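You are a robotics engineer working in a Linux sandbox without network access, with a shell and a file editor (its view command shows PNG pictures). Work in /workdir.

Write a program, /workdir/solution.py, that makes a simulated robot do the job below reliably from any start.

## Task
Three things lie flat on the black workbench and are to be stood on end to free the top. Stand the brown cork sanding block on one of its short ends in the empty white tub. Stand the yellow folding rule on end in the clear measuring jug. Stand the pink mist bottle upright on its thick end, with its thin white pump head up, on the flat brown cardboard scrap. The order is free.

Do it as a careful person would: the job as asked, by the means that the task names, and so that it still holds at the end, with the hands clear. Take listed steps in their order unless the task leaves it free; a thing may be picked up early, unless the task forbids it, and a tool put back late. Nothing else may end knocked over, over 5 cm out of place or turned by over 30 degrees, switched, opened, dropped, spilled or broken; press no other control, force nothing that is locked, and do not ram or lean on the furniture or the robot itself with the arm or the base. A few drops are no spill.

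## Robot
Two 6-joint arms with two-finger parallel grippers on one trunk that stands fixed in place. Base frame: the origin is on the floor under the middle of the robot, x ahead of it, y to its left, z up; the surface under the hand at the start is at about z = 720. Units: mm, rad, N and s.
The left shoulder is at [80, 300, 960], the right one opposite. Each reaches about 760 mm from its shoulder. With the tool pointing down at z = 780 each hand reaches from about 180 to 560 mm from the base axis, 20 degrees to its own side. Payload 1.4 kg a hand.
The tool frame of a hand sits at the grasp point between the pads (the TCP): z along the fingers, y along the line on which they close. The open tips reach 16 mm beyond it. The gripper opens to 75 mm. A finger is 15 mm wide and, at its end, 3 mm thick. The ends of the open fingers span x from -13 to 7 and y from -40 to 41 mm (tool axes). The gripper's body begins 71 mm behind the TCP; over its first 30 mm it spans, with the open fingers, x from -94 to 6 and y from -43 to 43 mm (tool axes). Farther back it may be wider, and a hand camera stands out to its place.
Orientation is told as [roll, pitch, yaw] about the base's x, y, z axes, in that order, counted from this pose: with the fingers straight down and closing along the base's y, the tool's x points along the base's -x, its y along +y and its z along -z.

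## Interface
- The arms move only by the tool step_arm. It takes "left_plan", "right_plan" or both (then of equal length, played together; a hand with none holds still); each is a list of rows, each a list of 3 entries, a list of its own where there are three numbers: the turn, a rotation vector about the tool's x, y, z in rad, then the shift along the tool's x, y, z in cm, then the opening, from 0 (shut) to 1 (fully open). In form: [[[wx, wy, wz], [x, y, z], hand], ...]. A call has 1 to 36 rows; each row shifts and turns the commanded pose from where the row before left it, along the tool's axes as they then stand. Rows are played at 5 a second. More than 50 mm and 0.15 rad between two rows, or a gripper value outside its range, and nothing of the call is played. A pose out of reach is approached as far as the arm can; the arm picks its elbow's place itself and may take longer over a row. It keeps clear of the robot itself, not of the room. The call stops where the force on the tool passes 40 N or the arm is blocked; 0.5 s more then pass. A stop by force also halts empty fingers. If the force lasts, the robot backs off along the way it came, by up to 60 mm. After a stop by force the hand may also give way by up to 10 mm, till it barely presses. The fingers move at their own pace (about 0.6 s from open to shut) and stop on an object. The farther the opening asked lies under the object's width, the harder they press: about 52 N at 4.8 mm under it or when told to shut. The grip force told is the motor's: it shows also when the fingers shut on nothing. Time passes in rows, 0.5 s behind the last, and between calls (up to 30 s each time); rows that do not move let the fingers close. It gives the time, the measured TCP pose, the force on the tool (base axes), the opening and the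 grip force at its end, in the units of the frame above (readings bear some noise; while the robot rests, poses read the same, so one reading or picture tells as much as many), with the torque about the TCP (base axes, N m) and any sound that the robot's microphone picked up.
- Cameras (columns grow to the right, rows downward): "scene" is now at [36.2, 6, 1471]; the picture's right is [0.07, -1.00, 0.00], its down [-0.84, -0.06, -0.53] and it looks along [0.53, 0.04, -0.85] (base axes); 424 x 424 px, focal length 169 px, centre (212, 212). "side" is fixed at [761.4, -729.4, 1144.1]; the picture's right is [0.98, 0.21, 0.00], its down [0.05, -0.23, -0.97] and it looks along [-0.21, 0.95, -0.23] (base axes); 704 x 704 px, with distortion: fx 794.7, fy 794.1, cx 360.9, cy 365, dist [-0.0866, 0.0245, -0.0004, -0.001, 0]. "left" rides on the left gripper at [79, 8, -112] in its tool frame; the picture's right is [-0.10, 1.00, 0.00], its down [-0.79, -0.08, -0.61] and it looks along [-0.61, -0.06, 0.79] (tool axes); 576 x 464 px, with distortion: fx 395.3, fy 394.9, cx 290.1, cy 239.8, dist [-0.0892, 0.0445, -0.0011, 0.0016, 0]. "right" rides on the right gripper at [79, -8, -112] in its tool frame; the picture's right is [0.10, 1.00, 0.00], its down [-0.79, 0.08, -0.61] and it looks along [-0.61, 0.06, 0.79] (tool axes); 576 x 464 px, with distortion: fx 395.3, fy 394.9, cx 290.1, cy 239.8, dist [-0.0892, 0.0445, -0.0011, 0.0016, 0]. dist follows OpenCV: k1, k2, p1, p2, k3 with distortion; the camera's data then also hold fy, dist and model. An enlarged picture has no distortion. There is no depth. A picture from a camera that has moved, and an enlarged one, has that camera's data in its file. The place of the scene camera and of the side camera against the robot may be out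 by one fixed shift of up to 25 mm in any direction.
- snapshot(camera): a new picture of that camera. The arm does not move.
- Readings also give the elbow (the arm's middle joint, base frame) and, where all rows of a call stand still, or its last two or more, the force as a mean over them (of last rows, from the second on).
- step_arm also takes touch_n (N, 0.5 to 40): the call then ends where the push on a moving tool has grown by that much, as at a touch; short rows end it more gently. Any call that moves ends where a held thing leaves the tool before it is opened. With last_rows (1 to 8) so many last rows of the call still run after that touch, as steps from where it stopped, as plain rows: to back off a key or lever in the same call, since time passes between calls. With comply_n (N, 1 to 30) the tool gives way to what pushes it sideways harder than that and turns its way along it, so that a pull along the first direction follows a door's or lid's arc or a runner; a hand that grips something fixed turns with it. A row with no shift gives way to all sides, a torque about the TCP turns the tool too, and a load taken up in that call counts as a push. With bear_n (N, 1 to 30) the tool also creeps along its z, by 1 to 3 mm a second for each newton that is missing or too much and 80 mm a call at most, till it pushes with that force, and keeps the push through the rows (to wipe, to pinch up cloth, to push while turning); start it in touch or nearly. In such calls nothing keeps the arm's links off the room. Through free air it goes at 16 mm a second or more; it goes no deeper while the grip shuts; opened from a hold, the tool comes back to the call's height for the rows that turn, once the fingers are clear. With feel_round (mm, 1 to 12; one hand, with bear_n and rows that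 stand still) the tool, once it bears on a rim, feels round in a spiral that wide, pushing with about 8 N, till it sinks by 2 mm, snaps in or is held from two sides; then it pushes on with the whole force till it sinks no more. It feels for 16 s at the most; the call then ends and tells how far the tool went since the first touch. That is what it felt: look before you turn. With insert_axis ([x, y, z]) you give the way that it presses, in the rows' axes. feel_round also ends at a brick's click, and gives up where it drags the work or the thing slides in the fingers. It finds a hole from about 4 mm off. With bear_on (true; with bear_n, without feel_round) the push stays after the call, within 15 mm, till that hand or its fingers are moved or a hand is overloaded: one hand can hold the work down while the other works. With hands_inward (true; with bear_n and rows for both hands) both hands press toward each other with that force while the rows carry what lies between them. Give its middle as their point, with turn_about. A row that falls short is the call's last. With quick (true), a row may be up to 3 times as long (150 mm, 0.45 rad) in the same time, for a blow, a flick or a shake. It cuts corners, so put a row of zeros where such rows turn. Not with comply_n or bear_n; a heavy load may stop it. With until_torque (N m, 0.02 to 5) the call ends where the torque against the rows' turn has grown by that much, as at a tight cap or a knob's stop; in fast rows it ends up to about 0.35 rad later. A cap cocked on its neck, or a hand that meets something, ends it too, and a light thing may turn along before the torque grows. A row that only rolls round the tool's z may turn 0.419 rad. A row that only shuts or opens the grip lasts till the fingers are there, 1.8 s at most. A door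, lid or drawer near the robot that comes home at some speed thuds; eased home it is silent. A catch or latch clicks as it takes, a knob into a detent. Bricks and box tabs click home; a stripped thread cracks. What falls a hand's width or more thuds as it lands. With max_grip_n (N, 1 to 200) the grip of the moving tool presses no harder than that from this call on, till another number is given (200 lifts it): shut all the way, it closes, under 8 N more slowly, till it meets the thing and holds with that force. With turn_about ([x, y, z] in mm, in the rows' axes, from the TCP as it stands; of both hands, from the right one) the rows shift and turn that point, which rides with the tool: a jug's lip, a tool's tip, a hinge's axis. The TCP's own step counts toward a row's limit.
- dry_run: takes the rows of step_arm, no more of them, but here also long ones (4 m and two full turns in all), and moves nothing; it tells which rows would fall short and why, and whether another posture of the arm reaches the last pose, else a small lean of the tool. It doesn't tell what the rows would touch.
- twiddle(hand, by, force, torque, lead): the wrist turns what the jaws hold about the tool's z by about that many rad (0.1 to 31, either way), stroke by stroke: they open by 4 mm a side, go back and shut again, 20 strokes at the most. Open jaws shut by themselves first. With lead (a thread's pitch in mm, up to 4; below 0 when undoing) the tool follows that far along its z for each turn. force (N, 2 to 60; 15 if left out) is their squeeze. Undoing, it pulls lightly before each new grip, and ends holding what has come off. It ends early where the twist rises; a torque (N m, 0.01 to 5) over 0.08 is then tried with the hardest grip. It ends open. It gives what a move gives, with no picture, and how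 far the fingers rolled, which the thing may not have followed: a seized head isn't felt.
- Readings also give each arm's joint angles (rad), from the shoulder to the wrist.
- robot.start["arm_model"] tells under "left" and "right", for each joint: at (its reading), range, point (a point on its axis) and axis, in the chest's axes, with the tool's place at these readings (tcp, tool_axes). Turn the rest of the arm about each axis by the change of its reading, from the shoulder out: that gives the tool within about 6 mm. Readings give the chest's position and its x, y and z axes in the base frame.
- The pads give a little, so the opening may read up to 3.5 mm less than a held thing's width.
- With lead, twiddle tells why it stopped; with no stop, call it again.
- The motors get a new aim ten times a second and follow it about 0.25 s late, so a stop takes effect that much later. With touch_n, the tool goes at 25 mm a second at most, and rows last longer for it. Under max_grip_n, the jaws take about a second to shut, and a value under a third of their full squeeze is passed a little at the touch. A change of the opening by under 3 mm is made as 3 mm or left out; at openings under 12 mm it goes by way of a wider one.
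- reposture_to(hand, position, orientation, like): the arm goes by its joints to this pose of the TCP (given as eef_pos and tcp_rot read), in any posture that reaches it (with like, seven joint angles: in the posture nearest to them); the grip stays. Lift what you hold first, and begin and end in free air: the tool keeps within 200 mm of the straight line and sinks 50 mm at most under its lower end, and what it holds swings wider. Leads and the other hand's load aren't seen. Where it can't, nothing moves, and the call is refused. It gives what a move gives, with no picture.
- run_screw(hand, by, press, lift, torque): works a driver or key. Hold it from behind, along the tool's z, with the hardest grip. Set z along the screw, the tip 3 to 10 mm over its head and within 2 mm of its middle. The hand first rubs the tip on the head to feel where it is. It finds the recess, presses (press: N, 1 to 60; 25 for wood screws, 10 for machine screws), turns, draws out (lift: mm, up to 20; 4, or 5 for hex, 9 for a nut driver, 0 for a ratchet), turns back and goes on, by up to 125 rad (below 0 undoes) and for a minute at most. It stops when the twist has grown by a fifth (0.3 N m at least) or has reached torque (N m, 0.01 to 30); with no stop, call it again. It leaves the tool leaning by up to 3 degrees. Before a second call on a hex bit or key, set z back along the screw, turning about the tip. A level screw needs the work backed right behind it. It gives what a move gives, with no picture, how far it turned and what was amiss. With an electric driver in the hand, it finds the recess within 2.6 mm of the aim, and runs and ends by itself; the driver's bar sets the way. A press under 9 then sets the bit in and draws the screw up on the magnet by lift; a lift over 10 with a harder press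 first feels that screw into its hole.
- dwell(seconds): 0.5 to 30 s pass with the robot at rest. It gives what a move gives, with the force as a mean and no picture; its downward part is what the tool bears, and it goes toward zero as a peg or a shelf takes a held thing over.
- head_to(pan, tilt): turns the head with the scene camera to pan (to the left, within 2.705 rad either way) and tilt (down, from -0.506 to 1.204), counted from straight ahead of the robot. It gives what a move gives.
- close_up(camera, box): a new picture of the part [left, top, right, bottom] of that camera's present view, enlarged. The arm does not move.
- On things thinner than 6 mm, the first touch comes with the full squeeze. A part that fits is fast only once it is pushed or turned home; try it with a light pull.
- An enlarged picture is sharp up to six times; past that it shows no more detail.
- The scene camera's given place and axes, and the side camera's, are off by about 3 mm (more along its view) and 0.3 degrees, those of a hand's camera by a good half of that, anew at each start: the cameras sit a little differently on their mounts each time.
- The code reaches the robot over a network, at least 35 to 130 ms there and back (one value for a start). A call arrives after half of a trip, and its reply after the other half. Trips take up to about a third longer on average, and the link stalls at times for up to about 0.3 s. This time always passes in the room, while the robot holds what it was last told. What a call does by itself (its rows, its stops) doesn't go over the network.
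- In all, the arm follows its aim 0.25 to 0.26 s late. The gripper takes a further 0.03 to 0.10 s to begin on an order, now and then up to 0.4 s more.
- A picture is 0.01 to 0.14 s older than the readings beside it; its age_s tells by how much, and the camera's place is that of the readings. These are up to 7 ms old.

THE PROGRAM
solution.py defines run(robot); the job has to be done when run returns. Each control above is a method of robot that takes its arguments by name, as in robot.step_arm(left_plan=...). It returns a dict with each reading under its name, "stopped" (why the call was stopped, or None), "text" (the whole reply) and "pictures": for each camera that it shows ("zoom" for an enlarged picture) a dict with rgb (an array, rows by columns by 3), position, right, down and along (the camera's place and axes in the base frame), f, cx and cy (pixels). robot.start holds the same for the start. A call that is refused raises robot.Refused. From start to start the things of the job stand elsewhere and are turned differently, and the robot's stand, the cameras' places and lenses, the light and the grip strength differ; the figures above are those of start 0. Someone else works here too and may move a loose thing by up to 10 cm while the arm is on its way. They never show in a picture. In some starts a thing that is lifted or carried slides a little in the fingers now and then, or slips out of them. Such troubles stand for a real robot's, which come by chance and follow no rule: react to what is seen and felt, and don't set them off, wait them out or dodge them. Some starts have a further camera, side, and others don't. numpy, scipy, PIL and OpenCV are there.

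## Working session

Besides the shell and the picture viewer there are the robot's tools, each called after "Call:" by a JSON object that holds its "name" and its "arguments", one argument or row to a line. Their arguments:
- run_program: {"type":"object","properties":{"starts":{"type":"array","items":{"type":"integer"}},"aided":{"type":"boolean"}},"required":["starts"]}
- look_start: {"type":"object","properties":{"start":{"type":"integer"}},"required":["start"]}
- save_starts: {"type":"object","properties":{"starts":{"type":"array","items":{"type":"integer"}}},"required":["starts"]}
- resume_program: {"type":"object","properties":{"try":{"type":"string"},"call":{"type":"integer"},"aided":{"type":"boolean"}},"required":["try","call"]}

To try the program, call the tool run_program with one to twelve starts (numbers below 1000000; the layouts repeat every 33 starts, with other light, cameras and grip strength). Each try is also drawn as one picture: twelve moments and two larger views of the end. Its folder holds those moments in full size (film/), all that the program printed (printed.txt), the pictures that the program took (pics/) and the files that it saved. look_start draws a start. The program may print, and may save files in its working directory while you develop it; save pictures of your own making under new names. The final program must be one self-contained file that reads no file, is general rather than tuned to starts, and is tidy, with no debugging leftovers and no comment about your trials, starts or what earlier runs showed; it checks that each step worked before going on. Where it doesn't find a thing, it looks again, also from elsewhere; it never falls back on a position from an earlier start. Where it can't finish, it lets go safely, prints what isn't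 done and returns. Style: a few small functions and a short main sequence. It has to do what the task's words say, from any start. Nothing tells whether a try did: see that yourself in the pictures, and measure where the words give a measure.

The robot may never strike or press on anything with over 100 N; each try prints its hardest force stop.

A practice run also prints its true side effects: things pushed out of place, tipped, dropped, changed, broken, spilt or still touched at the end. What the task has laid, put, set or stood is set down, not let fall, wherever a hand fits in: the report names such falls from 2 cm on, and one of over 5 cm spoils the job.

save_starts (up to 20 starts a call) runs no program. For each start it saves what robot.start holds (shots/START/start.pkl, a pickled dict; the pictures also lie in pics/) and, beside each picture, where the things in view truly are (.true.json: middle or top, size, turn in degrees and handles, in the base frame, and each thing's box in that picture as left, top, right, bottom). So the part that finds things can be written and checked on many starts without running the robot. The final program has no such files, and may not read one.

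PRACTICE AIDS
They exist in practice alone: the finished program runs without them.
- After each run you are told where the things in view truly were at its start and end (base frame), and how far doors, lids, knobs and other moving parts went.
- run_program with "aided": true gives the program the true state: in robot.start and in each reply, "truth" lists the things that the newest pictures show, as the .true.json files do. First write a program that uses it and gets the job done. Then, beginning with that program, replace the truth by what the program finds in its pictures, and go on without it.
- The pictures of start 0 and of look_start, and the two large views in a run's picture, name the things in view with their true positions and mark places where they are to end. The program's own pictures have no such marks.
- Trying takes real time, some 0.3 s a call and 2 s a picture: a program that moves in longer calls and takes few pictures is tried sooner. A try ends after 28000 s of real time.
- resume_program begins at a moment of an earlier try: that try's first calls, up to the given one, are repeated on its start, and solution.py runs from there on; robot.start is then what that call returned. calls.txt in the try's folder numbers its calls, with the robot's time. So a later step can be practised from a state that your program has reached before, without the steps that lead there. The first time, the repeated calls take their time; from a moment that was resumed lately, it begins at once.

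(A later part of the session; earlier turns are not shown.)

Call:
{"name": "run_program", "arguments": {
  "starts": [6,13,17,18,20,21,22,30],
  "aided": true
}}

```text
start 6: the program ran to its end; ended at 233 s after 143 calls; force stops 0; side effects: none; picture: runs/011_start6/film.png
truly, at the start (base frame, mm): sanding block middle [641.0, 99.0, 735.0], turned 90.0 degrees; small tub middle [670.0, -104.0, 770.0], turned -36.0 degrees; folding rule middle [602.0, 367.0, 737.0], turned -66.0 degrees; measuring jug middle [783.0, 133.0, 792.0], turned 4.0 degrees; mist bottle middle [400.0, -54.0, 737.0], turned 0.0 degrees; cardboard scrap middle [476.0, 189.0, 722.0], turned 41.0 degrees; waxing sponge middle [500.0, -340.0, 735.0]; tin of wax middle [505.0, -230.0, 740.0], turned -90.0 degrees; lid middle [495.0, -440.0, 768.0], turned -90.0 degrees; mist button middle [400.0, -136.0, 737.0], slid to -0.0 (shut 0.0, open 5.0); body butter jar middle [495.0, -440.0, 745.0], turned -90.0 degrees; pump head middle [400.0, -68.0, 737.0], turned 0.0 degrees; comb middle [585.0, -340.0, 722.0], turned -85.0 degrees; lid middle [495.0, -550.0, 864.0], turned -90.0 degrees; hair spray can middle [495.0, -550.0, 797.0], turned -90.0 degrees; spray cleaner trigger middle [675.0, -250.0, 900.0], turned to -0.0 degrees (shut 0.0, open 20.0)
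truly, at the end (base frame, mm): sanding block middle [680.0, -100.0, 779.0], turned 159.0 degrees; small tub middle [670.0, -104.0, 770.0], turned -36.0 degrees; folding rule middle [760.0, 127.0, 841.0], turned 147.0 degrees; measuring jug middle [783.0, 133.0, 792.0], turned 4.0 degrees; mist bottle middle [478.0, 198.0, 778.0], turned 139.0 degrees; cardboard scrap middle [476.0, 189.0, 722.0], turned 41.0 degrees; lid middle [495.0, -550.0, 864.0], turned -90.0 degrees; hair spray can middle [495.0, -550.0, 797.0], turned -90.0 degrees; lid middle [495.0, -440.0, 768.0], turned -90.0 degrees; body butter jar middle [495.0, -440.0, 745.0], turned -90.0 degrees; mist button middle [478.0, 198.0, 860.0], slid to -0.0 (shut 0.0, open 5.0); waxing sponge middle [500.0, -340.0, 735.0]; lid middle [585.0, -565.0, 794.0], turned -90.0 degrees; pump head middle [478.0, 198.0, 792.0], turned 139.0 degrees; oil dropper bottle middle [585.0, -565.0, 760.0], turned -90.0 degrees; small scrubbing brush middle [495.0, 743.0, 737.0], turned 2.0 degrees
truly, parts that move: mist button slides from 0 (shut) to 5 (open) mm: -0 at the start, -0 to -0 on the way, -0 at the end; spray cleaner trigger turns from 0 (shut) to 20 (open) degrees: -0 at the start, -0 to -0 on the way, -0 at the end; plywood drawer slides from 0 (shut) to 190 (open) mm: 0 at the start, 0 to 0 on the way, 0 at the end

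start 13: the program ran to its end; ended at 326 s after 213 calls; force stops 0; side effects: none; picture: runs/011_start13/film.png
truly, at the start (base frame, mm): sanding block middle [607.0, 35.0, 735.0], turned 27.0 degrees; small tub middle [769.0, -64.0, 770.0], turned 124.0 degrees; folding rule middle [655.0, 375.0, 737.0], turned -110.0 degrees; measuring jug middle [793.0, 154.0, 792.0], turned 167.0 degrees; mist bottle middle [450.0, -4.0, 737.0], turned 0.0 degrees; cardboard scrap middle [487.0, 159.0, 722.0], turned -176.0 degrees; lid middle [545.0, -390.0, 768.0], turned -90.0 degrees; waxing sponge middle [550.0, -290.0, 735.0]; body butter jar middle [545.0, -390.0, 745.0], turned -90.0 degrees; lid middle [545.0, -500.0, 864.0], turned -90.0 degrees; tin of wax middle [555.0, -180.0, 740.0], turned -90.0 degrees; hair spray can middle [545.0, -500.0, 797.0], turned -90.0 degrees; mist button middle [450.0, -86.0, 737.0], slid to -0.0 (shut 0.0, open 5.0); comb middle [635.0, -290.0, 722.0], turned -85.0 degrees; pump head middle [450.0, -18.0, 737.0], turned 0.0 degrees; lid middle [635.0, -515.0, 794.0], turned -90.0 degrees
truly, at the end (base frame, mm): sanding block middle [779.0, -56.0, 779.0], turned 64.0 degrees; small tub middle [769.0, -64.0, 770.0], turned 124.0 degrees; folding rule middle [795.0, 154.0, 841.0], turned 164.0 degrees; measuring jug middle [793.0, 154.0, 792.0], turned 167.0 degrees; mist bottle middle [493.0, 165.0, 778.0], turned 139.0 degrees; cardboard scrap middle [487.0, 159.0, 722.0], turned -176.0 degrees; lid middle [545.0, -500.0, 864.0], turned -90.0 degrees; hair spray can middle [545.0, -500.0, 797.0], turned -90.0 degrees; lid middle [545.0, -390.0, 768.0], turned -90.0 degrees; body butter jar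 middle [545.0, -390.0, 745.0], turned -90.0 degrees; mist button middle [493.0, 165.0, 860.0], slid to -0.0 (shut 0.0, open 5.0); lid middle [635.0, -515.0, 794.0], turned -90.0 degrees; waxing sponge middle [550.0, -290.0, 735.0]
truly, parts that move: mist button slides from 0 (shut) to 5 (open) mm: -0 at the start, -0 to -0 on the way, -0 at the end; spray cleaner trigger turns from 0 (shut) to 20 (open) degrees: -0 at the start, -0 to -0 on the way, -0 at the end; plywood drawer slides from 0 (shut) to 190 (open) mm: 0 at the start, 0 to 0 on the way, 0 at the end
block: the block is not under the hand
block: the block is not under the hand
rule: there is no room to reach the jug
block: the block is not under the hand

start 17: the program ran to its end; ended at 255 s after 168 calls; force stops 0; side effects: none; picture: runs/011_start17/film.png
truly, at the start (base frame, mm): sanding block middle [535.0, -26.0, 735.0], turned -17.0 degrees; small tub middle [747.0, -144.0, 770.0], turned 0.0 degrees; folding rule middle [646.0, 103.0, 737.0], turned 93.0 degrees; measuring jug middle [780.0, 47.0, 792.0], turned 129.0 degrees; mist bottle middle [400.0, -104.0, 737.0], turned 0.0 degrees; cardboard scrap middle [486.0, 186.0, 722.0], turned 112.0 degrees; tin of wax middle [505.0, -280.0, 740.0], turned -90.0 degrees; mist button middle [400.0, -186.0, 737.0], slid to -0.0 (shut 0.0, open 5.0); waxing sponge middle [500.0, -390.0, 735.0]; pump head middle [400.0, -118.0, 737.0], turned 0.0 degrees; lid middle [495.0, -490.0, 768.0], turned -90.0 degrees; body butter jar middle [495.0, -490.0, 745.0], turned -90.0 degrees; comb middle [585.0, -390.0, 722.0], turned -85.0 degrees; spray cleaner trigger middle [675.0, -300.0, 900.0], turned to -0.0 degrees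 (shut 0.0, open 20.0); spray cleaner middle [680.0, -330.0, 832.0], turned -80.0 degrees; lid middle [495.0, -600.0, 864.0], turned -90.0 degrees
truly, at the end (base frame, mm): sanding block middle [746.0, -140.0, 779.0], turned -5.0 degrees; small tub middle [747.0, -144.0, 770.0], turned 0.0 degrees; folding rule middle [784.0, 42.0, 841.0], turned -60.0 degrees; measuring jug middle [780.0, 47.0, 792.0], turned 129.0 degrees; mist bottle middle [488.0, 198.0, 778.0], turned 139.0 degrees; cardboard scrap middle [486.0, 186.0, 722.0], turned 112.0 degrees; lid middle [495.0, -600.0, 864.0], turned -90.0 degrees; lid middle [495.0, -490.0, 768.0], turned -90.0 degrees; hair spray can middle [495.0, -600.0, 797.0], turned -90.0 degrees; body butter jar middle [495.0, -490.0, 745.0], turned -90.0 degrees; waxing sponge middle [500.0, -390.0, 735.0]; small scrubbing brush middle [495.0, 693.0, 737.0], turned 2.0 degrees; mist button middle [488.0, 198.0, 860.0], slid to -0.0 (shut 0.0, open 5.0); pump head middle [488.0, 198.0, 792.0], turned 139.0 degrees; lid middle [585.0, -615.0, 794.0], turned -90.0 degrees; tin of wax middle [505.0, -280.0, 740.0], turned -90.0 degrees
truly, parts that move: mist button slides from 0 (shut) to 5 (open) mm: -0 at the start, -0 to -0 on the way, -0 at the end; spray cleaner trigger turns from 0 (shut) to 20 (open) degrees: -0 at the start, -0 to -0 on the way, -0 at the end; plywood drawer slides from 0 (shut) to 190 (open) mm: 0 at the start, 0 to 0 on the way, 0 at the end

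start 18: the program ran to its end; ended at 387 s after 252 calls; force stops 0; side effects: none; picture: runs/011_start18/film.png
truly, at the start (base frame, mm): sanding block middle [569.0, -152.0, 735.0], turned -167.0 degrees; small tub middle [742.0, -147.0, 770.0], turned 46.0 degrees; folding rule middle [677.0, 326.0, 737.0], turned 112.0 degrees; measuring jug middle [669.0, 47.0, 792.0], turned -170.0 degrees; mist bottle middle [400.0, -104.0, 737.0], turned 0.0 degrees; cardboard scrap middle [431.0, 82.0, 722.0], turned -52.0 degrees; tin of wax middle [505.0, -280.0, 740.0], turned -90.0 degrees; mist button middle [400.0, -186.0, 737.0], slid to -0.0 (shut 0.0, open 5.0); waxing sponge middle [500.0, -390.0, 735.0]; pump head middle [400.0, -118.0, 737.0], turned 0.0 degrees; lid middle [495.0, -490.0, 768.0], turned -90.0 degrees; body butter jar middle [495.0, -490.0, 745.0], turned -90.0 degrees; comb middle [585.0, -390.0, 722.0], turned -85.0 degrees; spray cleaner trigger middle [675.0, -300.0, 900.0], turned to -0.0 degrees (shut 0.0, open 20.0); spray cleaner middle [680.0, -330.0, 832.0], turned -80.0 degrees; lid middle [495.0, -600.0, 864.0], turned -90.0 degrees
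truly, at the end (base frame, mm): sanding block middle [760.0, -140.0, 779.0], turned 30.0 degrees; small tub middle [746.0, -146.0, 770.0], turned 45.0 degrees; folding rule middle [688.0, 48.0, 841.0], turned 3.0 degrees; measuring jug middle [669.0, 47.0, 792.0], turned -170.0 degrees; mist bottle middle [444.0, 91.0, 778.0], turned 137.0 degrees; cardboard scrap middle [431.0, 82.0, 722.0], turned -52.0 degrees; lid middle [495.0, -600.0, 864.0], turned -90.0 degrees; lid middle [495.0, -490.0, 768.0], turned -90.0 degrees; hair spray can middle [495.0, -600.0, 797.0], turned -90.0 degrees; body butter jar middle [495.0, -490.0, 745.0], turned -90.0 degrees; waxing sponge middle [500.0, -390.0, 735.0]; small scrubbing brush middle [495.0, 693.0, 737.0], turned 2.0 degrees; lid middle [585.0, -615.0, 794.0], turned -90.0 degrees; tin of wax middle [505.0, -280.0, 740.0], turned -90.0 degrees; oil dropper bottle middle [585.0, -615.0, 760.0], turned -90.0 degrees; comb middle [585.0, -390.0, 722.0], turned -85.0 degrees
truly, parts that move: mist button slides from 0 (shut) to 5 (open) mm: -0 at the start, -0 to -0 on the way, -0 at the end; spray cleaner trigger turns from 0 (shut) to 20 (open) degrees: -0 at the start, -0 to -0 on the way, -0 at the end; plywood drawer slides from 0 (shut) to 190 (open) mm: 0 at the start, 0 to 0 on the way, 0 at the end
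block: the right arm was stopped: stopped in row 8 (right hand): the held thing left the tool; the commanded pose is now the measured one
block: the right arm was stopped: stopped in row 9 (right hand): the held thing left the tool; the commanded pose is now the measured one
rule: the left arm was stopped: stopped in row 8 (left hand): the held thing left the tool; the commanded pose is now the measured one

start 20: the program ran to its end; ended at 187 s after 132 calls; force stops 0; side effects: none; picture: runs/011_start20/film.png
truly, at the start (base frame, mm): sanding block middle [541.0, -49.0, 735.0], turned 46.0 degrees; small tub middle [741.0, -131.0, 770.0], turned -66.0 degrees; folding rule middle [638.0, 401.0, 737.0], turned -88.0 degrees; measuring jug middle [802.0, 95.0, 792.0], turned -46.0 degrees; mist bottle middle [400.0, -54.0, 737.0], turned 0.0 degrees; cardboard scrap middle [500.0, 169.0, 722.0], turned -101.0 degrees; waxing sponge middle [500.0, -340.0, 735.0]; tin of wax middle [505.0, -230.0, 740.0], turned -90.0 degrees; lid middle [495.0, -440.0, 768.0], turned -90.0 degrees; mist button middle [400.0, -136.0, 737.0], slid to -0.0 (shut 0.0, open 5.0); body butter jar middle [495.0, -440.0, 745.0], turned -90.0 degrees; pump head middle [400.0, -68.0, 737.0], turned 0.0 degrees; comb middle [585.0, -340.0, 722.0], turned -85.0 degrees; lid middle [495.0, -550.0, 864.0], turned -90.0 degrees; hair spray can middle [495.0, -550.0, 797.0], turned -90.0 degrees; spray cleaner middle [680.0, -280.0, 832.0], turned -80.0 degrees
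truly, at the end (base frame, mm): sanding block middle [737.0, -131.0, 779.0], turned 65.0 degrees; small tub middle [741.0, -131.0, 770.0], turned -66.0 degrees; folding rule middle [638.0, 401.0, 737.0], turned -88.0 degrees; measuring jug middle [802.0, 95.0, 792.0], turned -46.0 degrees; mist bottle middle [505.0, 179.0, 778.0], turned 137.0 degrees; cardboard scrap middle [500.0, 169.0, 722.0], turned -101.0 degrees; lid middle [495.0, -550.0, 864.0], turned -90.0 degrees; hair spray can middle [495.0, -550.0, 797.0], turned -90.0 degrees; lid middle [495.0, -440.0, 768.0], turned -90.0 degrees; body butter jar middle [495.0, -440.0, 745.0], turned -90.0 degrees; waxing sponge middle [500.0, -340.0, 735.0]; lid middle [585.0, -565.0, 794.0], turned -90.0 degrees; mist button middle [505.0, 179.0, 860.0], slid to -0.0 (shut 0.0, open 5.0); small scrubbing brush middle [495.0, 743.0, 737.0], turned 2.0 degrees; oil dropper bottle middle [585.0, -565.0, 760.0], turned -90.0 degrees; pump head middle [505.0, 179.0, 792.0], turned 137.0 degrees
truly, parts that move: mist button slides from 0 (shut) to 5 (open) mm: -0 at the start, -0 to -0 on the way, -0 at the end; spray cleaner trigger turns from 0 (shut) to 20 (open) degrees: -0 at the start, -0 to -0 on the way, -0 at the end
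rule: no hand can get at the rule
rule: no hand can get at the rule
rule: no hand can get at the rule
rule: no hand can get at the rule
rule: no hand can get at the rule
rule: no hand can get at the rule

start 21: the program ran to its end; ended at 119 s after 69 calls; force stops 0; side effects: sanding block is still touched; picture: runs/011_start21/film.png
truly, at the start (base frame, mm): sanding block middle [586.0, 30.0, 735.0], turned -96.0 degrees; small tub middle [573.0, -103.0, 770.0], turned -6.0 degrees; folding rule middle [651.0, 310.0, 737.0], turned -105.0 degrees; measuring jug middle [720.0, 80.0, 792.0], turned 73.0 degrees; mist bottle middle [400.0, -54.0, 737.0], turned 0.0 degrees; cardboard scrap middle [483.0, 240.0, 722.0], turned 131.0 degrees; waxing sponge middle [500.0, -340.0, 735.0]; tin of wax middle [505.0, -230.0, 740.0], turned -90.0 degrees; lid middle [495.0, -440.0, 768.0], turned -90.0 degrees; mist button middle [400.0, -136.0, 737.0], slid to -0.0 (shut 0.0, open 5.0); body butter jar middle [495.0, -440.0, 745.0], turned -90.0 degrees; pump head middle [400.0, -68.0, 737.0], turned 0.0 degrees; comb middle [585.0, -340.0, 722.0], turned -85.0 degrees; lid middle [495.0, -550.0, 864.0], turned -90.0 degrees; spray cleaner trigger middle [675.0, -250.0, 900.0], turned to -0.0 degrees (shut 0.0, open 20.0); hair spray can middle [495.0, -550.0, 797.0], turned -90.0 degrees
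truly, at the end (base frame, mm): sanding block middle [344.0, 158.0, 762.0], turned 60.0 degrees; small tub middle [573.0, -103.0, 770.0], turned -6.0 degrees; folding rule middle [651.0, 310.0, 737.0], turned -105.0 degrees; measuring jug middle [720.0, 80.0, 792.0], turned 73.0 degrees; mist bottle middle [400.0, -54.0, 737.0], turned 0.0 degrees; cardboard scrap middle [483.0, 240.0, 722.0], turned 131.0 degrees; pump head middle [400.0, -68.0, 737.0], turned 0.0 degrees; mist button middle [400.0, -136.0, 737.0], slid to -0.0 (shut 0.0, open 5.0); lid middle [495.0, -550.0, 864.0], turned -90.0 degrees; hair spray can middle [495.0, -550.0, 797.0], turned -90.0 degrees; lid middle [495.0, -440.0, 768.0], turned -90.0 degrees; body butter jar middle [495.0, -440.0, 745.0], turned -90.0 degrees; tin of wax middle [505.0, -230.0, 740.0], turned -90.0 degrees; waxing sponge middle [500.0, -340.0, 735.0]; lid middle [585.0, -565.0, 794.0], turned -90.0 degrees; oil dropper bottle middle [585.0, -565.0, 760.0], turned -90.0 degrees
truly, parts that move: mist button slides from 0 (shut) to 5 (open) mm: -0 at the start, -0 to -0 on the way, -0 at the end; spray cleaner trigger turns from 0 (shut) to 20 (open) degrees: -0 at the start, -0 to -0 on the way, -0 at the end
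block: there is no way to set the block down
Traceback (most recent call last):
  File "solution.py", line 1016, in advance
    (stand if plan.direct else lay)(cell, plan.hand, name)
    ~~~~~~~~~~~~~~~~~~~~~~~~~~~~~~~^^^^^^^^^^^^^^^^^^^^^^^
  File "solution.py", line 980, in stand
    way = carry(cell, hand, name, lambda holds: ways_to_stand(model, hand, name, holds))
  File "solution.py", line 1056, in g
    r = f(*a, **k)
  File "solution.py", line 961, in carry
    raise Setback(f'there is no way to set the {name} down')
<run_path>.Setback: there is no way to set the block down

During handling of the above exception, another exception occurred:

Traceback (most recent call last):
  File "solution.py", line 1117, in run
    try: _run(Spy(robot))
         ~~~~^^^^^^^^^^^^
  File "solution.py", line 1042, in run
    advance(cell, name)
    ~~~~~~~^^^^^^^^^^^^
  File "solution.py", line 1020, in advance
    recover(cell, hand)
    ~~~~~~~^^^^^^^^^^^^
  File "solution.py", line 1003, in recover
    return lay(cell, hand, name)
  File "solution.py", line 990, in lay
    way = carry(cell, hand, name, lambda holds: ways_to_lay(model, hand, name, holds, spots))
  File "solution.py", line 1056, in g
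    r = f(*a, **k)
  File "solution.py", line 961, in carry
    raise Setback(f'there is no way to set the {name} down')
<run_path>.Setback: there is no way to set the block down

start 22: the program ran to its end; ended at 332 s after 207 calls; force stops 0; side effects: none; picture: runs/011_start22/film.png
truly, at the start (base frame, mm): sanding block middle [571.0, -6.0, 735.0], turned 82.0 degrees; small tub middle [725.0, -77.0, 770.0], turned -110.0 degrees; folding rule middle [659.0, 230.0, 737.0], turned 112.0 degrees; measuring jug middle [812.0, 118.0, 792.0], turned -92.0 degrees; mist bottle middle [400.0, -4.0, 737.0], turned 0.0 degrees; cardboard scrap middle [494.0, 338.0, 722.0], turned -153.0 degrees; lid middle [495.0, -390.0, 768.0], turned -90.0 degrees; waxing sponge middle [500.0, -290.0, 735.0]; body butter jar middle [495.0, -390.0, 745.0], turned -90.0 degrees; lid middle [495.0, -500.0, 864.0], turned -90.0 degrees; tin of wax middle [505.0, -180.0, 740.0], turned -90.0 degrees; hair spray can middle [495.0, -500.0, 797.0], turned -90.0 degrees; comb middle [585.0, -290.0, 722.0], turned -85.0 degrees; mist button middle [400.0, -86.0, 737.0], slid to -0.0 (shut 0.0, open 5.0); pump head middle [400.0, -18.0, 737.0], turned 0.0 degrees; lid middle [585.0, -515.0, 794.0], turned -90.0 degrees
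truly, at the end (base frame, mm): sanding block middle [727.0, -76.0, 779.0], turned -127.0 degrees; small tub middle [725.0, -77.0, 770.0], turned -110.0 degrees; folding rule middle [817.0, 135.0, 841.0], turned 142.0 degrees; measuring jug middle [812.0, 118.0, 792.0], turned -92.0 degrees; mist bottle middle [507.0, 339.0, 778.0], turned 55.0 degrees; cardboard scrap middle [494.0, 338.0, 722.0], turned -153.0 degrees; lid middle [495.0, -500.0, 864.0], turned -90.0 degrees; hair spray can middle [495.0, -500.0, 797.0], turned -90.0 degrees; mist button middle [507.0, 339.0, 860.0], slid to -0.0 (shut 0.0, open 5.0); pump head middle [507.0, 339.0, 792.0], turned 55.0 degrees; lid middle [495.0, -390.0, 768.0], turned -90.0 degrees; body butter jar middle [495.0, -390.0, 745.0], turned -90.0 degrees; lid middle [585.0, -515.0, 794.0], turned -90.0 degrees; waxing sponge middle [500.0, -290.0, 735.0]; oil dropper bottle middle [585.0, -515.0, 760.0], turned -90.0 degrees
truly, parts that move: mist button slides from 0 (shut) to 5 (open) mm: -0 at the start, -0 to -0 on the way, -0 at the end; spray cleaner trigger turns from 0 (shut) to 20 (open) degrees: -0 at the start, -0 to -0 on the way, -0 at the end; plywood drawer slides from 0 (shut) to 190 (open) mm: 0 at the start, 0 to 0 on the way, 0 at the end
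block: the block is not under the hand

start 30: the program ran to its end; ended at 405 s after 274 calls; force stops 0; side effects: none; picture: runs/011_start30/film.png
truly, at the start (base frame, mm): sanding block middle [584.0, 75.0, 735.0], turned 163.0 degrees; small tub middle [768.0, -82.0, 770.0], turned 3.0 degrees; folding rule middle [676.0, 347.0, 737.0], turned -114.0 degrees; measuring jug middle [785.0, 121.0, 792.0], turned -21.0 degrees; mist bottle middle [450.0, -4.0, 737.0], turned 0.0 degrees; cardboard scrap middle [507.0, 311.0, 722.0], turned 139.0 degrees; lid middle [545.0, -390.0, 768.0], turned -90.0 degrees; waxing sponge middle [550.0, -290.0, 735.0]; body butter jar middle [545.0, -390.0, 745.0], turned -90.0 degrees; lid middle [545.0, -500.0, 864.0], turned -90.0 degrees; tin of wax middle [555.0, -180.0, 740.0], turned -90.0 degrees; hair spray can middle [545.0, -500.0, 797.0], turned -90.0 degrees; mist button middle [450.0, -86.0, 737.0], slid to -0.0 (shut 0.0, open 5.0); comb middle [635.0, -290.0, 722.0], turned -85.0 degrees; pump head middle [450.0, -18.0, 737.0], turned 0.0 degrees; spray cleaner trigger middle [725.0, -200.0, 900.0], turned to -0.0 degrees (shut 0.0, open 20.0)
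truly, at the end (base frame, mm): sanding block middle [766.0, -85.0, 779.0], turned 139.0 degrees; small tub middle [768.0, -82.0, 770.0], turned 3.0 degrees; folding rule middle [384.0, 369.0, 737.0], turned -91.0 degrees; measuring jug middle [785.0, 121.0, 792.0], turned -21.0 degrees; mist bottle middle [520.0, 311.0, 778.0], turned 140.0 degrees; cardboard scrap middle [508.0, 311.0, 722.0], turned 139.0 degrees; mist button middle [520.0, 311.0, 860.0], slid to -0.0 (shut 0.0, open 5.0); lid middle [545.0, -500.0, 864.0], turned -90.0 degrees; pump head middle [520.0, 311.0, 792.0], turned 140.0 degrees; hair spray can middle [545.0, -500.0, 797.0], turned -90.0 degrees; lid middle [545.0, -390.0, 768.0], turned -90.0 degrees; body butter jar middle [545.0, -390.0, 745.0], turned -90.0 degrees
truly, parts that move: mist button slides from 0 (shut) to 5 (open) mm: -0 at the start, -0 to -0 on the way, -0 at the end; spray cleaner trigger turns from 0 (shut) to 20 (open) degrees: -0 at the start, -0 to -0 on the way, -0 at the end; plywood drawer slides from 0 (shut) to 190 (open) mm: 0 at the start, 0 to 0 on the way, 0 at the end
block: there is no way to set the block down
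rule: the rule is not under the hand
rule: the rule is not under the hand
rule: the rule is not under the hand
rule: the rule is not under the hand
rule: the rule is not under the hand
```

```bash
cd /workdir; for s in 21 30; do echo == $s; grep -v "glide" runs/011_start$s/log.txt | cut -c1-170; done
```

```text
== 21
[8 p5] fit left jug False q0.58 s1 err [-3.6  4.3  0.5] tilt 0/0 
[13 p8] calib left [ 0.1  0.5  0.2  0.8  0.3 -0.4] [0.4 0.8 1.1 0.9 0.7 0.8] err [-4.4  3.3 -0. ] tilt 0/0
[22 p14] calib right [-0.1  0.5  0.7 -0.1  1.9  1.9] [0.3 0.7 1.  0.9 0.6 0.7] err [-3.8  4.4 -0.2] tilt 0/0
[24 p16] PLAN block left fetch a15 b-10 u36 c1.89 [582.2  34.4]
[29 p19] track left block seen q1.00 s1 err [-3.4  3.9 -0.2] tilt 0/0
[31 p20] track left block seen q0.98 s1 err [-3.3  3.5 -0.2] tilt 0/0
[33 p21] track left block seen q0.89 s0 err [-2.9  3.4 -0.2] tilt 0/0
[34 p21] grip block width 63.9
[36 p22] fit left block True q0.99 s0 err [-2.4  4.   1.8] tilt 3/0 [ 0.8 -1.  -0.1  0.7 -0.3 -0.2]
[42 p25] fit left block False q0.50 s2 err [-1.   3.9  7.3] tilt 6/1 [ 0.8 -1.  -0.1  0.7 -0.3 -0.2]
[43 p26] fit scene block True q0.94 s1 err [-3.9  5.8  4.9] tilt 6/3 [ 0.9 -1.  -0.1  0.7 -2.6 -0.2]
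[43 p26] carry end [322.1 127.2 747.5] q [-48.  46.  93.  57.  14.  72.] fix [5.1 0.8 4.1]
[51 p28] PLAN block left direct a35 b0 u49 c0.32 [348.6 155.1]
[55 p31] track left block seen q0.95 s0 err [-3.3  3.  -0. ] tilt 0/0
[57 p32] track left block seen q1.00 s0 err [-3.4  2.9  0. ] tilt 0/0
[59 p33] track left block seen q0.98 s0 err [-3.4  2.9  0. ] tilt 0/0
[60 p33] grip block width 61.1
[62 p34] fit left block True q0.96 s16 err [-3.1  2.9  1.5] tilt 16/14 [  0.3  -1.2   7.4   0.5 -12.8  -0.5]
[62 p34] SETBACK there is no way to set the block down
[68 p37] fit left block True q0.93 s3 err [-3.1  2.6  0.8] tilt 2/3 [  0.9  -1.1   8.    0.3 -15.6  -0.4]
[69 p38] fit scene block False q0.00 s0 err [-3.1  2.6  0.8] tilt 2/3 [  0.9  -1.1   8.    0.3 -15.6  -0.4]
[69 p38] SETBACK there is no way to set the block down
[69 p38] END {'sanding block': ([344.0, 158.0, 762.0], 2), 'small tub': ([573.0, -103.0, 770.0], 0), 'folding rule': ([651.0, 310.0, 737.0], 0), 'measuring jug': ([720.0,
== 30
[13 p8] calib left [ 0.1 -0.6  0.5  2.2  0.6 -1.7] [0.4 0.8 1.1 1.1 0.7 0.8] err [-6.9 -1.8 -0. ] tilt 0/0
[22 p14] calib right [ 0.2  2.4  1.4 -0.7 -0.6  1.6] [0.4 0.7 1.1 1.1 0.7 0.8] err [-1.1 -1.7 -0.1] tilt 0/0
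[24 p16] PLAN block left fetch a-20 b0 u37 c2.28 [583.   73.4]
[28 p19] track left block seen q1.00 s1 err [-1.2 -1.7 -0.1] tilt 0/0
[30 p20] track left block seen q0.93 s2 err [-2.9 -1.5 -0.1] tilt 0/0
[32 p21] track left block seen q0.85 s3 err [-4.4 -0.6 -0.1] tilt 0/0
[33 p21] grip block width 61.2
[35 p22] fit left block True q1.00 s1 err [-5.9 -0.3  4.6] tilt 3/2 [-0.2  0.2 -3.   0.5  0.7  0.1]
[40 p25] fit left block True q0.88 s2 err [-9.2 -9.8  2.9] tilt 3/3 [-0.6  0.3 -0.7  0.1  3.9 -0. ]
[41 p26] fit scene block False q0.00 s0 err [-9.2 -9.8  2.9] tilt 3/3 [-0.6  0.3 -0.7  0.1  3.9 -0. ]
[41 p26] carry end [330.8  -6.6 740.2] q [-47.  51.  98.  21. -11.  26.] fix [-2.5  3.2  0.4]
[49 p28] PLAN block right direct a15 b0 u46 c0.90 [346.4 -34.5]
[53 p31] track right block seen q0.99 s4 err [-4.  -1.3  0. ] tilt 0/0
[55 p32] track right block seen q0.99 s7 err [-2.8 -1.6  0. ] tilt 0/0
[57 p33] track right block seen q1.00 s1 err [-2.5 -1.3 -0. ] tilt 0/0
[59 p33] grip block width 61.2
[61 p34] fit right block True q0.99 s19 err [-1.9 -0.9  0.5] tilt 20/18 [  1.7  -1.5   6.2   0.2 -15.2  -0.4]
[61 p34] SETBACK there is no way to set the block down
[67 p37] fit right block True q0.65 s3 err [-5.1  3.7  6.1] tilt 5/2 [  5.6  -1.4   3.7   0.1 -16.4  -0.4]
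[68 p38] fit scene block True q0.99 s5 err [-2.3  0.2  1.8] tilt 5/4 [  6.   -1.4   3.    0.  -17.8  -0.3]
[68 p38] carry end [355.1 -90.9 741.4] q [ 15.  45. 103.  32.  33.  90.] fix [-2.3  1.3 -1.5]
[76 p40] PLAN block right direct a15 b0 u-46 c1.01 [337.5 -38.7]
[80 p43] track right block seen q0.97 s2 err [-0.9  0.5 -0. ] tilt 0/0
[82 p44] track right block seen q0.99 s3 err [-0.2  0.4 -0. ] tilt 0/0
[84 p45] track right block seen q0.99 s1 err [-0.   0.6 -0. ] tilt 0/0
[86 p45] grip block width 61.2
[88 p46] fit right block True q0.99 s4 err [-0.5  0.5 -0.1] tilt 4/2 [ 1.  -1.2  0.9  0.2  0.5 -0.8]
[93 p49] fit right block True q0.64 s7 err [4.6 5.8 2.9] tilt 95/89 [ 8.5 -1.   0.3 -0.  -0.6 -0.9]
[94 p50] fit scene block False q0.00 s0 err [4.6 5.8 2.9] tilt 95/89 [ 8.5 -1.   0.3 -0.  -0.6 -0.9]
[94 p50] carry end [759.2 -81.6 838.3] q [ 20.  14.  32.  -2. -12.   4.] fix [-3.7  0.3  4.2]
[104 p53] fit scene block True q1.00 s0 err [ 1.5  1.6 -0.1] tilt 90/88 
[104 p53] PLAN rule left fetch a25 b10 u-52 c1.73 [675.3 348. ]
[109 p56] track left rule seen q1.00 s1 err [-0.9  1.3 -0. ] tilt 0/0
[111 p57] track left rule seen q0.99 s2 err [-1.3  1.1  0. ] tilt 0/0
[113 p58] track left rule seen q0.92 s2 err [-1.7  1.2  0. ] tilt 0/0
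[115 p58] grip rule width 16.6
[117 p59] fit left rule True q0.97 s1 err [-2.6 -1.2  6.9] tilt 8/1 [ 0.6 -0.2 -3.8  0.4  2.  -0.1]
[122 p62] fit left rule True q0.99 s0 err [-4.4 -8.1 -5.9] tilt 0/0 [ 0.4 -0.1 -3.2 -0.7  1.2 -0.6]
[123 p63] fit scene rule True q0.76 s1 err [-0.2 -8.9 -4.2] tilt 0/1 [ 1.  -0.1 -3.6 -0.7  0.6 -0.7]
[123 p63] carry end [380.  308.  745.9] q [-18.  48. 101.  45.  23.  71.] fix [-3.9 -0.2 -2.7]
[133 p66] fit scene block True q1.00 s0 err [ 1.5  1.7 -0.2] tilt 90/87 
[133 p66] PLAN rule left direct a-5 b0 u-80 c0.10 [382.2 368. ]
[137 p69] track left rule seen q0.98 s1 err [-1.7 -0.9 -0. ] tilt 0/0
[139 p70] track left rule seen q0.95 s1 err [-1.8 -0.9 -0. ] tilt 0/0
[141 p71] track left rule None q0.00 s0 err [-1.8 -0.9 -0. ] tilt 0/0
[141 p71] SETBACK the rule is not under the hand
[147 p74] fit scene block True q1.00 s0 err [ 1.8  1.5 -0.2] tilt 90/87 
[147 p74] PLAN rule left direct a-5 b0 u80 c0.10 [382.2 368.2]
[152 p77] track left rule seen q0.98 s1 err [-2.5 -0.7  0. ] tilt 0/0
[154 p78] track left rule seen q0.97 s1 err [-2.7 -0.8  0. ] tilt 0/0
[156 p79] track left rule None q0.00 s0 err [-2.7 -0.8  0. ] tilt 0/0
[156 p79] SETBACK the rule is not under the hand
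[162 p82] fit scene block True q1.00 s0 err [ 1.7  1.7 -0.3] tilt 90/87 
[162 p82] PLAN bottle left fetch a-5 b0 u16 c1.43 [448.6  -1.4]
[167 p85] track left bottle seen q1.00 s4 err [-1.9  0.4  0.1] tilt 90/0
[169 p86] track left bottle seen q1.00 s3 err [-2.2  0.2  0.1] tilt 90/0
[171 p87] track left bottle seen q1.00 s1 err [-2.4  0.2  0.1] tilt 90/0
[173 p87] grip bottle width 34.3
[175 p88] fit left bottle True q0.97 s0 err [-1.3  0.7  2.7] tilt 88/2 [-0.5  1.2 -0.7 -0.3  0.   0.7]
[180 p91] fit left bottle True q0.61 s8 err [-6.4 -4.   5.1] tilt 96/10 [ 0.6  1.  -2.  -0.1 10.2  0.7]
[181 p92] fit scene bottle True q1.00 s1 err [-5.4 -0.   4.6] tilt 96/9 [ 0.4  1.  -1.7 -0.1 10.   0.7]
[186 p95] fit left bottle True q0.63 s1 err [-7.  -1.1  5.6] tilt 87/1 [ 1.3  0.8 -2.7  0.  10.5  0.7]
[187 p96] fit scene bottle True q1.00 s2 err [-5.9  1.   5.6] tilt 87/0 [ 1.   0.8 -2.   0.  10.1  0.7]
[187 p96] carry end [414.5 -11.1 740.3] q [ -41.   30.   56.   68.   15. -103.] fix [ 1.8 -2.2  1.5]
[196 p99] fit scene block True q1.00 s0 err [ 0.8  1.4 -0.4] tilt 90/86 
[196 p99] PLAN bottle left direct a30 b0 u-22 c0.21 [425.4  -3.5]
[200 p102] track left bottle seen q0.89 s0 err [-2.3  0.3  0. ] tilt 90/0
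[202 p103] track left bottle seen q0.93 s3 err [-2.5  0.2  0. ] tilt 90/0
[204 p104] track left bottle seen q0.92 s2 err [-2.7  0.1  0. ] tilt 90/0
[206 p104] grip bottle width 34.5
[208 p105] fit left bottle True q0.90 s1 err [-2.1  0.6  2.9] tilt 89/1 [ 1.2  0.3 -0.9 -0.1 -0.2  0.4]
[213 p108] fit left bottle True q0.93 s5 err [-8.2  5.3  8. ] tilt 3/87 [ 3.3  0.1  0.1 -0.1 -2.6  0.3]
[214 p109] fit scene bottle False q0.00 s0 err [-8.2  5.3  8. ] tilt 3/87 [ 3.3  0.1  0.1 -0.1 -2.6  0.3]
[214 p109] carry end [504.  312.2 801.3] q [-12.  55. 104.   7.  49. -48.] fix [-9.6  5.4 -1. ]
[224 p112] fit scene block True q1.00 s0 err [ 0.8  1.4 -0.4] tilt 90/86 
[225 p113] fit scene bottle True q0.91 s0 err [-3.6  0.2  0. ] tilt 0/89 
[225 p113] PLAN rule left direct a-5 b0 u80 c0.09 [379.5 368.2]
[230 p116] track left rule seen q0.99 s1 err [-5.1 -0.8 -0. ] tilt 0/0
[232 p117] track left rule seen q0.97 s1 err [-5.2 -0.8 -0. ] tilt 0/0
[234 p118] track left rule None q0.00 s0 err [-5.2 -0.8 -0. ] tilt 0/0
[234 p118] SETBACK the rule is not under the hand
[240 p121] fit scene block True q1.00 s0 err [ 0.6  1.7 -0.5] tilt 90/86 
[241 p122] fit scene bottle True q0.91 s0 err [-4.2  0.3  0. ] tilt 0/89 
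[241 p122] PLAN rule left direct a-5 b0 u-80 c0.09 [378.8 368.2]
[246 p125] track left rule seen q1.00 s0 err [-5.2 -0.7 -0. ] tilt 0/0
[248 p126] track left rule seen q0.90 s1 err [-5.2 -0.7 -0. ] tilt 0/0
[250 p127] track left rule None q0.00 s0 err [-5.2 -0.7 -0. ] tilt 0/0
[250 p127] SETBACK the rule is not under the hand
[257 p130] fit scene block True q1.00 s0 err [ 0.8  1.7 -0.5] tilt 90/86 
[258 p131] fit scene bottle True q0.92 s0 err [-4.2  0.4  0. ] tilt 0/89 
[258 p131] PLAN rule left direct a-5 b0 u80 c0.09 [378.8 368.3]
[263 p134] track left rule seen q0.97 s1 err [-5.6 -0.7 -0. ] tilt 0/0
[265 p135] track left rule seen q0.97 s1 err [-5.6 -0.8 -0. ] tilt 0/0
[267 p136] track left rule None q0.00 s0 err [-5.6 -0.8 -0. ] tilt 0/0
[267 p136] SETBACK the rule is not under the hand
[273 p139] fit scene block True q1.00 s0 err [ 0.8  1.8 -0.6] tilt 90/86 
[274 p140] fit scene bottle True q0.91 s0 err [-4.6  0.3  0. ] tilt 0/89 
[274 p140] END {'sanding block': ([766.0, -85.0, 779.0], 90), 'small tub': ([768.0, -82.0, 770.0], 0), 'folding rule': ([384.0, 369.0, 737.0], 0), 'measuring jug': ([785.
```

```bash
cd /workdir && for s in 18; do echo == $s; grep -v "glide" runs/011_start$s/log.txt | cut -c1-170; done; grep -B6 -A3 SETBACK runs/011_start13/log.txt | cut -c1-170;  grep -B6 -A3 SETBACK runs/011_start22/log.txt | cut -c1-170
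```

```text
== 18
[8 p5] fit left jug False q0.33 s5 err [-9.8 -4.6  0.5] tilt 0/0 
[13 p8] calib left [-0.2  1.8  1.5 -1.3 -1.8 -1.9] [0.4 0.8 1.1 1.  0.7 0.7] err [-5.2 -4.   0. ] tilt 0/0
[22 p14] calib right [-0.3 -0.1  1.1  0.4  0.4  2.3] [0.3 0.7 1.  0.9 0.6 0.7] err [-6.  -1.3 -0. ] tilt 0/0
[24 p16] PLAN block right fetch a-15 b5 u-19 c1.72 [ 563.  -153.3]
[29 p19] track right block seen q1.00 s1 err [-5.6 -1.1 -0. ] tilt 0/0
[31 p20] track right block seen q0.90 s1 err [-5.3 -0.8 -0.1] tilt 0/0
[33 p21] track right block seen q0.85 s0 err [-5.1 -0.6 -0.1] tilt 0/0
[35 p21] grip block width 62.6
[36 p21] STOPPED stopped in row 8 (right hand): the held thing left the tool; the commanded pose is now the measured one
[36 p21] SETBACK the right arm was stopped: stopped in row 8 (right hand): the held thing left the tool; the commanded pose is now the measured one
[43 p23] find block True err [-4.5 -0.4 -0. ] tilt 0/0
[43 p23] PLAN block right fetch a-15 b5 u-19 c1.73 [ 565.5 -141.4]
[48 p26] track right block seen q0.99 s0 err [-4.3 -0.3 -0. ] tilt 0/0
[50 p27] track right block seen q0.91 s0 err [-4.2 -0.3 -0. ] tilt 0/0
[52 p28] track right block seen q0.84 s1 err [-4.2 -0.2 -0. ] tilt 0/0
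[54 p28] grip block width 62.4
[56 p29] fit right block True q0.80 s2 err [-6.2 -0.7  3.4] tilt 4/2 [ 1.4  0.9 -2.7  5.   1.3 -1.3]
[61 p32] fit right block True q0.83 s0 err [-6.4  2.2  2.8] tilt 2/0 [ 2.3  0.9 -3.3  4.9  1.6 -1.3]
[62 p33] fit scene block True q1.00 s1 err [-6.2 -1.4  2.9] tilt 2/0 [ 2.3  0.9 -3.3  4.9  1.6 -1.3]
[62 p33] carry end [527.7 -68.7 742.2] q [ 26.  26.  47.  59. -14.  71.] fix [-4.6  0.5 -6.8]
[71 p35] PLAN block right direct a25 b0 u-48 c0.44 [540.1 -79. ]
[75 p38] track right block seen q0.99 s1 err [-5.2 -0.9  0. ] tilt 0/0
[77 p39] track right block seen q1.00 s1 err [-5.6 -0.7  0. ] tilt 0/0
[79 p40] track right block seen q0.83 s2 err [-5.5 -1.   0. ] tilt 0/0
[81 p40] grip block width 61.2
[83 p41] fit right block True q0.99 s6 err [-4.5 -1.1  1.3] tilt 3/1 [ 1.  -1.5  0.6 -0.5  1.1  0.7]
[84 p41] STOPPED stopped in row 9 (right hand): the held thing left the tool; the commanded pose is now the measured one
[84 p41] SETBACK the right arm was stopped: stopped in row 9 (right hand): the held thing left the tool; the commanded pose is now the measured one
[89 p43] find block True err [-4.7 -1.4 -0. ] tilt 180/0
[89 p43] PLAN rule left fetch a15 b-15 u50 c1.97 [673.6 325.3]
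[94 p46] track left rule seen q0.99 s1 err [-2.9 -0.9 -0. ] tilt 0/0
[96 p47] track left rule seen q0.99 s3 err [-0.8 -1.8 -0. ] tilt 0/0
[98 p48] track left rule seen q0.94 s1 err [ 0.2 -2.1 -0. ] tilt 0/0
[100 p48] grip rule width 16.5
[102 p49] fit left rule True q0.98 s1 err [1.5 0.5 0.3] tilt 18/2 [-1.2 -0.1 -2.5 -1.6 -2.  -0. ]
[107 p52] fit left rule True q0.98 s0 err [-2.  -1.5  3.5] tilt 2/1 [-1.4 -0.  -3.  -1.4 -1.  -0.1]
[108 p53] fit scene rule True q1.00 s1 err [-2.3 -2.7  3.7] tilt 2/2 [-0.6  0.  -3.6 -1.1 -0.9  0. ]
[108 p53] carry end [500.1 368.4 743.1] q [ 20.  30.  59.  64. -15. -70.] fix [4.4 5.5 0.7]
[116 p55] PLAN rule left direct a10 b0 u-83 c0.01 [505.  321.8]
[120 p58] track left rule seen q1.00 s0 err [-0.1 -0.1  0. ] tilt 0/0
[122 p59] track left rule seen q0.98 s0 err [ 0.1 -0.3  0. ] tilt 0/0
[124 p60] track left rule seen q0.99 s1 err [ 0.2 -0.2  0. ] tilt 0/0
[126 p60] grip rule width 16.5
[127 p60] STOPPED stopped in row 8 (left hand): the held thing left the tool; the commanded pose is now the measured one
[127 p60] SETBACK the left arm was stopped: stopped in row 8 (left hand): the held thing left the tool; the commanded pose is now the measured one
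[133 p62] find rule True err [ 0.6 -0.7 -0. ] tilt 0/0
[133 p62] PLAN rule left direct a10 b0 u-83 c0.01 [519.6 316.3]
[138 p65] track left rule seen q0.99 s0 err [ 0.6 -0.5  0. ] tilt 0/0
[140 p66] track left rule seen q0.99 s1 err [ 0.8 -0.7  0. ] tilt 0/0
[142 p67] track left rule seen q0.97 s1 err [ 0.9 -0.6 -0. ] tilt 0/0
[144 p67] grip rule width 16.5
[146 p68] fit left rule True q0.99 s4 err [ 0.8 -2.9  0.6] tilt 6/3 [-1.1  1.2  1.4  0.2 -1.4  0.3]
[151 p71] fit left rule True q0.96 s6 err [ 2.3  0.2 -0.6] tilt 91/90 [-0.4  0.9  0.1  0.2 -1.2  0.2]
[152 p72] fit scene rule True q1.00 s1 err [ 2.7 -3.3  0.9] tilt 91/89 [-0.2  0.9 -0.2  0.2 -2.   0.2]
[152 p72] carry end [680.   47.  924.8] q [-22.  41.  68. -15.   0.  -0.] fix [ 1.2  2.2 -5.4]
[162 p75] fit scene rule True q0.86 s0 err [-1.7 -3.5  0.5] tilt 90/90 
[162 p75] PLAN bottle right direct a25 b0 u-21 c0.23 [ 397.  -103.7]
[167 p78] track right bottle seen q0.91 s1 err [-2.9 -1.6 -0. ] tilt 90/0
[169 p79] track right bottle seen q0.94 s0 err [-2.9 -1.6 -0. ] tilt 90/0
[171 p80] track right bottle seen q0.92 s3 err [-3.  -1.3 -0. ] tilt 90/0
[173 p80] grip bottle width 34.3
[175 p81] fit right bottle True q0.92 s1 err [-2.4 -1.5  0.9] tilt 90/1 [ 1.3 -0.4 -0.8 -0.2  0.1  0.3]
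[180 p84] fit right bottle True q0.68 s0 err [-4.6 -2.7  3.2] tilt 0/90 [ 2.1 -0.4  0.3 -0.2  0.1  0.3]
[181 p85] fit scene bottle False q0.00 s0 err [-4.6 -2.7  3.2] tilt 0/90 [ 2.1 -0.4  0.3 -0.2  0.1  0.3]
[181 p85] carry end [427.7  79.2 798.7] q [ 46.  48. 106. -33.  -0.  -0.] fix [-2.2 -4.1 -1.2]
[191 p88] fit scene rule True q0.86 s0 err [-1.6 -3.2  0.5] tilt 90/90 
[192 p89] fit scene bottle True q0.91 s0 err [-2.2 -1.9  0. ] tilt 0/90 
[192 p89] PLAN block right fetch a-25 b-15 u27 c3.38 [ 631.2 -130.7]
[198 p92] track right block seen q1.00 s1 err [-3.  -2.7 -0. ] tilt 180/0
[200 p93] track right block seen q1.00 s1 err [-3.3 -2.8 -0. ] tilt 180/0
[202 p94] track right block seen q0.93 s2 err [-3.4 -2.8 -0. ] tilt 180/0
[204 p94] grip block width 64.6
[206 p95] fit right block True q0.98 s2 err [-1.9 -1.8  1.3] tilt 175/1 [-1.9  1.8 -3.4  0.1  0.3 -2.3]
[211 p98] fit right block True q0.86 s7 err [-7.1  0.9  0.9] tilt 180/0 [ 0.9  2.2 -3.4  0.4  0.6 -2.3]
[212 p99] fit scene block True q1.00 s1 err [-4.4 -0.8  3.2] tilt 180/0 [ 0.9  2.3 -3.3  0.5  0.6 -2.3]
[212 p99] carry end [ 443.4 -139.8  746.1] q [ 28.  36.  67.  64. -28.  73.] fix [-1.4 -1.1 -1.5]
[221 p102] fit scene rule True q0.86 s0 err [-2.2 -3.3  0.5] tilt 90/90 
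[222 p103] fit scene bottle True q0.91 s0 err [-2.8 -1.8  0. ] tilt 0/90 
[222 p103] PLAN block right direct a25 b0 u-48 c0.44 [ 424.1 -118.1]
[226 p106] track right block seen q0.98 s3 err [-3.3 -0.   0. ] tilt 180/0
[228 p107] track right block seen q0.95 s2 err [-3.5 -0.   0.1] tilt 180/0
[230 p108] track right block seen q0.97 s2 err [-3.3 -0.1  0.1] tilt 180/0
[231 p108] grip block width 61.0
[233 p109] fit right block True q0.98 s5 err [-2.3  0.4  0.9] tilt 177/0 [ 0.5 -1.6  0.7 -0.1  0.7  0. ]
[238 p112] fit right block True q0.64 s2 err [-10.6 -10.   -4. ] tilt 89/89 [ 2.6 -1.4 -2.3 -0.1  0.3 -0. ]
[239 p113] fit scene block False q0.00 s0 err [-10.6 -10.   -4. ] tilt 89/89 [ 2.6 -1.4 -2.3 -0.1  0.3 -0. ]
[239 p113] carry end [ 736.1 -149.1  829.5] q [13. 24. 47.  2. -0.  0.] fix [ 5.3 -4.8 -2. ]
[250 p116] fit scene block True q1.00 s1 err [-7.4 -3.9 -0.1] tilt 90/87 
[251 p117] fit scene rule True q0.86 s0 err [-2.4 -3.5  0.5] tilt 90/90 
[252 p118] fit scene bottle True q0.91 s0 err [-2.9 -1.9  0. ] tilt 0/90 
[252 p118] END {'sanding block': ([760.0, -140.0, 779.0], 90), 'small tub': ([746.0, -146.0, 770.0], 0), 'folding rule': ([688.0, 48.0, 841.0], 90), 'measuring jug': ([66
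[30 p20] track left block seen q0.92 s2 err [-1.1  1.4 -0.3] tilt 0/0
[31 p20] TRUTH sanding block [607.0, 35.0, 735.0] -> [616.0, 31.0, 735.0] 31.0 0
[31 p20] glide left miss [ 3.9 -4.7  9.5] F [-11.8, 6.6, 3.2] w 75.0
[32 p21] fit left block False q0.37 s7 err [-10.1   5.4  -0.3] tilt 0/0 
[32 p21] fit left block False q0.39 s7 err [-10.1   5.4  -0.3] tilt 0/0 
[32 p21] track left block None q0.39 s7 err [-10.1   5.4  -0.3] tilt 0/0
[32 p21] SETBACK the block is not under the hand
[36 p23] PLAN block left fetch a-25 b-10 u-38 c2.82 [606.   36.4]
[40 p26] track left block seen q0.99 s1 err [-6.7  2.3 -0.3] tilt 0/0
[41 p26] glide left miss [ 3.7 -1.7  4.6] F [0.0, 0.3, 2.2] w 75.0
[42 p27] track left block seen q0.84 s2 err [-5.5  2.2 -0.3] tilt 0/0
[43 p27] TRUTH sanding block [613.0, 34.0, 735.0] -> [623.0, 31.0, 735.0] 31.0 0
[43 p27] glide left miss [ 2.2 -5.   9.6] F [-7.1, 3.5, 3.6] w 75.0
[44 p28] track left block moved q0.87 s1 err [-0.2  3.   0. ] tilt 0/0
[44 p28] SETBACK the block is not under the hand
[48 p30] PLAN block left fetch a-30 b-10 u-39 c3.22 [621.7  33.7]
[51 p32] fit scene rule False q0.47 s0 err [1.6 1.2 0. ] tilt 0/0 
[52 p33] track left block seen q1.00 s4 err [ 0.7  0.8 -0. ] tilt 0/0
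--
[93 p52] fit scene rule True q0.97 s23 err [ 2.3 -1.9  6.5] tilt 2/3 [ 4.7  3.1  0.   1.5  6.1 -0.2]
[98 p55] fit left rule False q0.46 s15 err [ 2.3 -2.3  6.7] tilt 2/0 [ 4.7  3.1  0.   1.5  6.1 -0.2]
[99 p56] fit scene rule True q1.00 s0 err [ 2.6 -1.1  6.9] tilt 2/1 [ 4.1  3.  -0.6  1.5  5.4 -0.2]
[99 p56] carry end [488.5 454.6 742.4] q [ 30.  27.  53.  69. -14. -74.] fix [-5.4 -3.8 -4. ]
[100 p56] glide left miss [-6.4 -5.1 -2.5] F [-7.8, -4.8, 2.6] w 16.6
[101 p56] glide left miss [ 3.8 -1.2 10.8] F [-3.0, -1.7, 3.8] w 16.6
[107 p58] SETBACK there is no room to reach the jug
[110 p60] PLAN rule left direct a5 b0 u-82 c0.55 [508.4 402.1]
[115 p63] track left rule seen q1.00 s1 err [6.2 1.9 0. ] tilt 0/0
[116 p63] glide left miss [-0.6  1.1 -0.8] F [0.9, 1.1, 1.3] w 47.0
--
[169 p87] fit scene bottle True q0.91 s0 err [4.5 0.4 0. ] tilt 0/90 
[169 p87] PLAN block right direct a10 b0 u-45 c1.22 [343.2 -42.6]
[174 p90] track right block seen q0.98 s2 err [ 2.7  0.3 -0. ] tilt 0/0
[175 p90] TRUTH sanding block [340.0, -43.0, 735.0] -> [349.0, -108.0, 735.0] -74.0 0
[175 p90] glide right miss [-1.   0.7 -2.4] F [0.0, 0.2, 2.2] w 75.0
[176 p91] track right block None q0.00 s0 err [-6.3 65.3 -0. ] tilt 0/0
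[176 p91] SETBACK the block is not under the hand
[181 p93] track scene block moved q1.00 s0 err [ 2.3  0.5 -0. ] tilt 0/0
[182 p94] fit scene rule True q0.76 s0 err [ 5.7 -0.8  0.4] tilt 90/90 
[183 p95] fit scene bottle True q0.91 s0 err [4.2 0.4 0. ] tilt 0/90 
[45 p26] glide right miss [0.4 0.6 6.7] F [0.0, -0.1, 6.1] w 64.4
[51 p28] PLAN block right direct a25 b0 u-48 c0.48 [ 341.5 -161.1]
[55 p31] track right block seen q0.99 s0 err [-3.6 -1.   0. ] tilt 0/0
[56 p31] TRUTH sanding block [345.0, -160.0, 735.0] -> [258.0, -140.0, 735.0] -59.0 0
[56 p31] glide right miss [-0.1 -1.5  1.4] F [-0.1, 0.4, 1.8] w 75.1
[57 p32] track right block moved q1.00 s1 err [-4.5 -2.7  0. ] tilt 0/0
[57 p32] SETBACK the block is not under the hand
[61 p34] PLAN block right direct a25 b0 u-48 c0.48 [ 254.7 -141.2]
[65 p37] track right block seen q1.00 s0 err [-3.1 -0.6  0. ] tilt 0/0
[66 p37] glide right miss [4.1 1.8 0.3] F [-0.3, -0.3, 0.2] w 75.1
```

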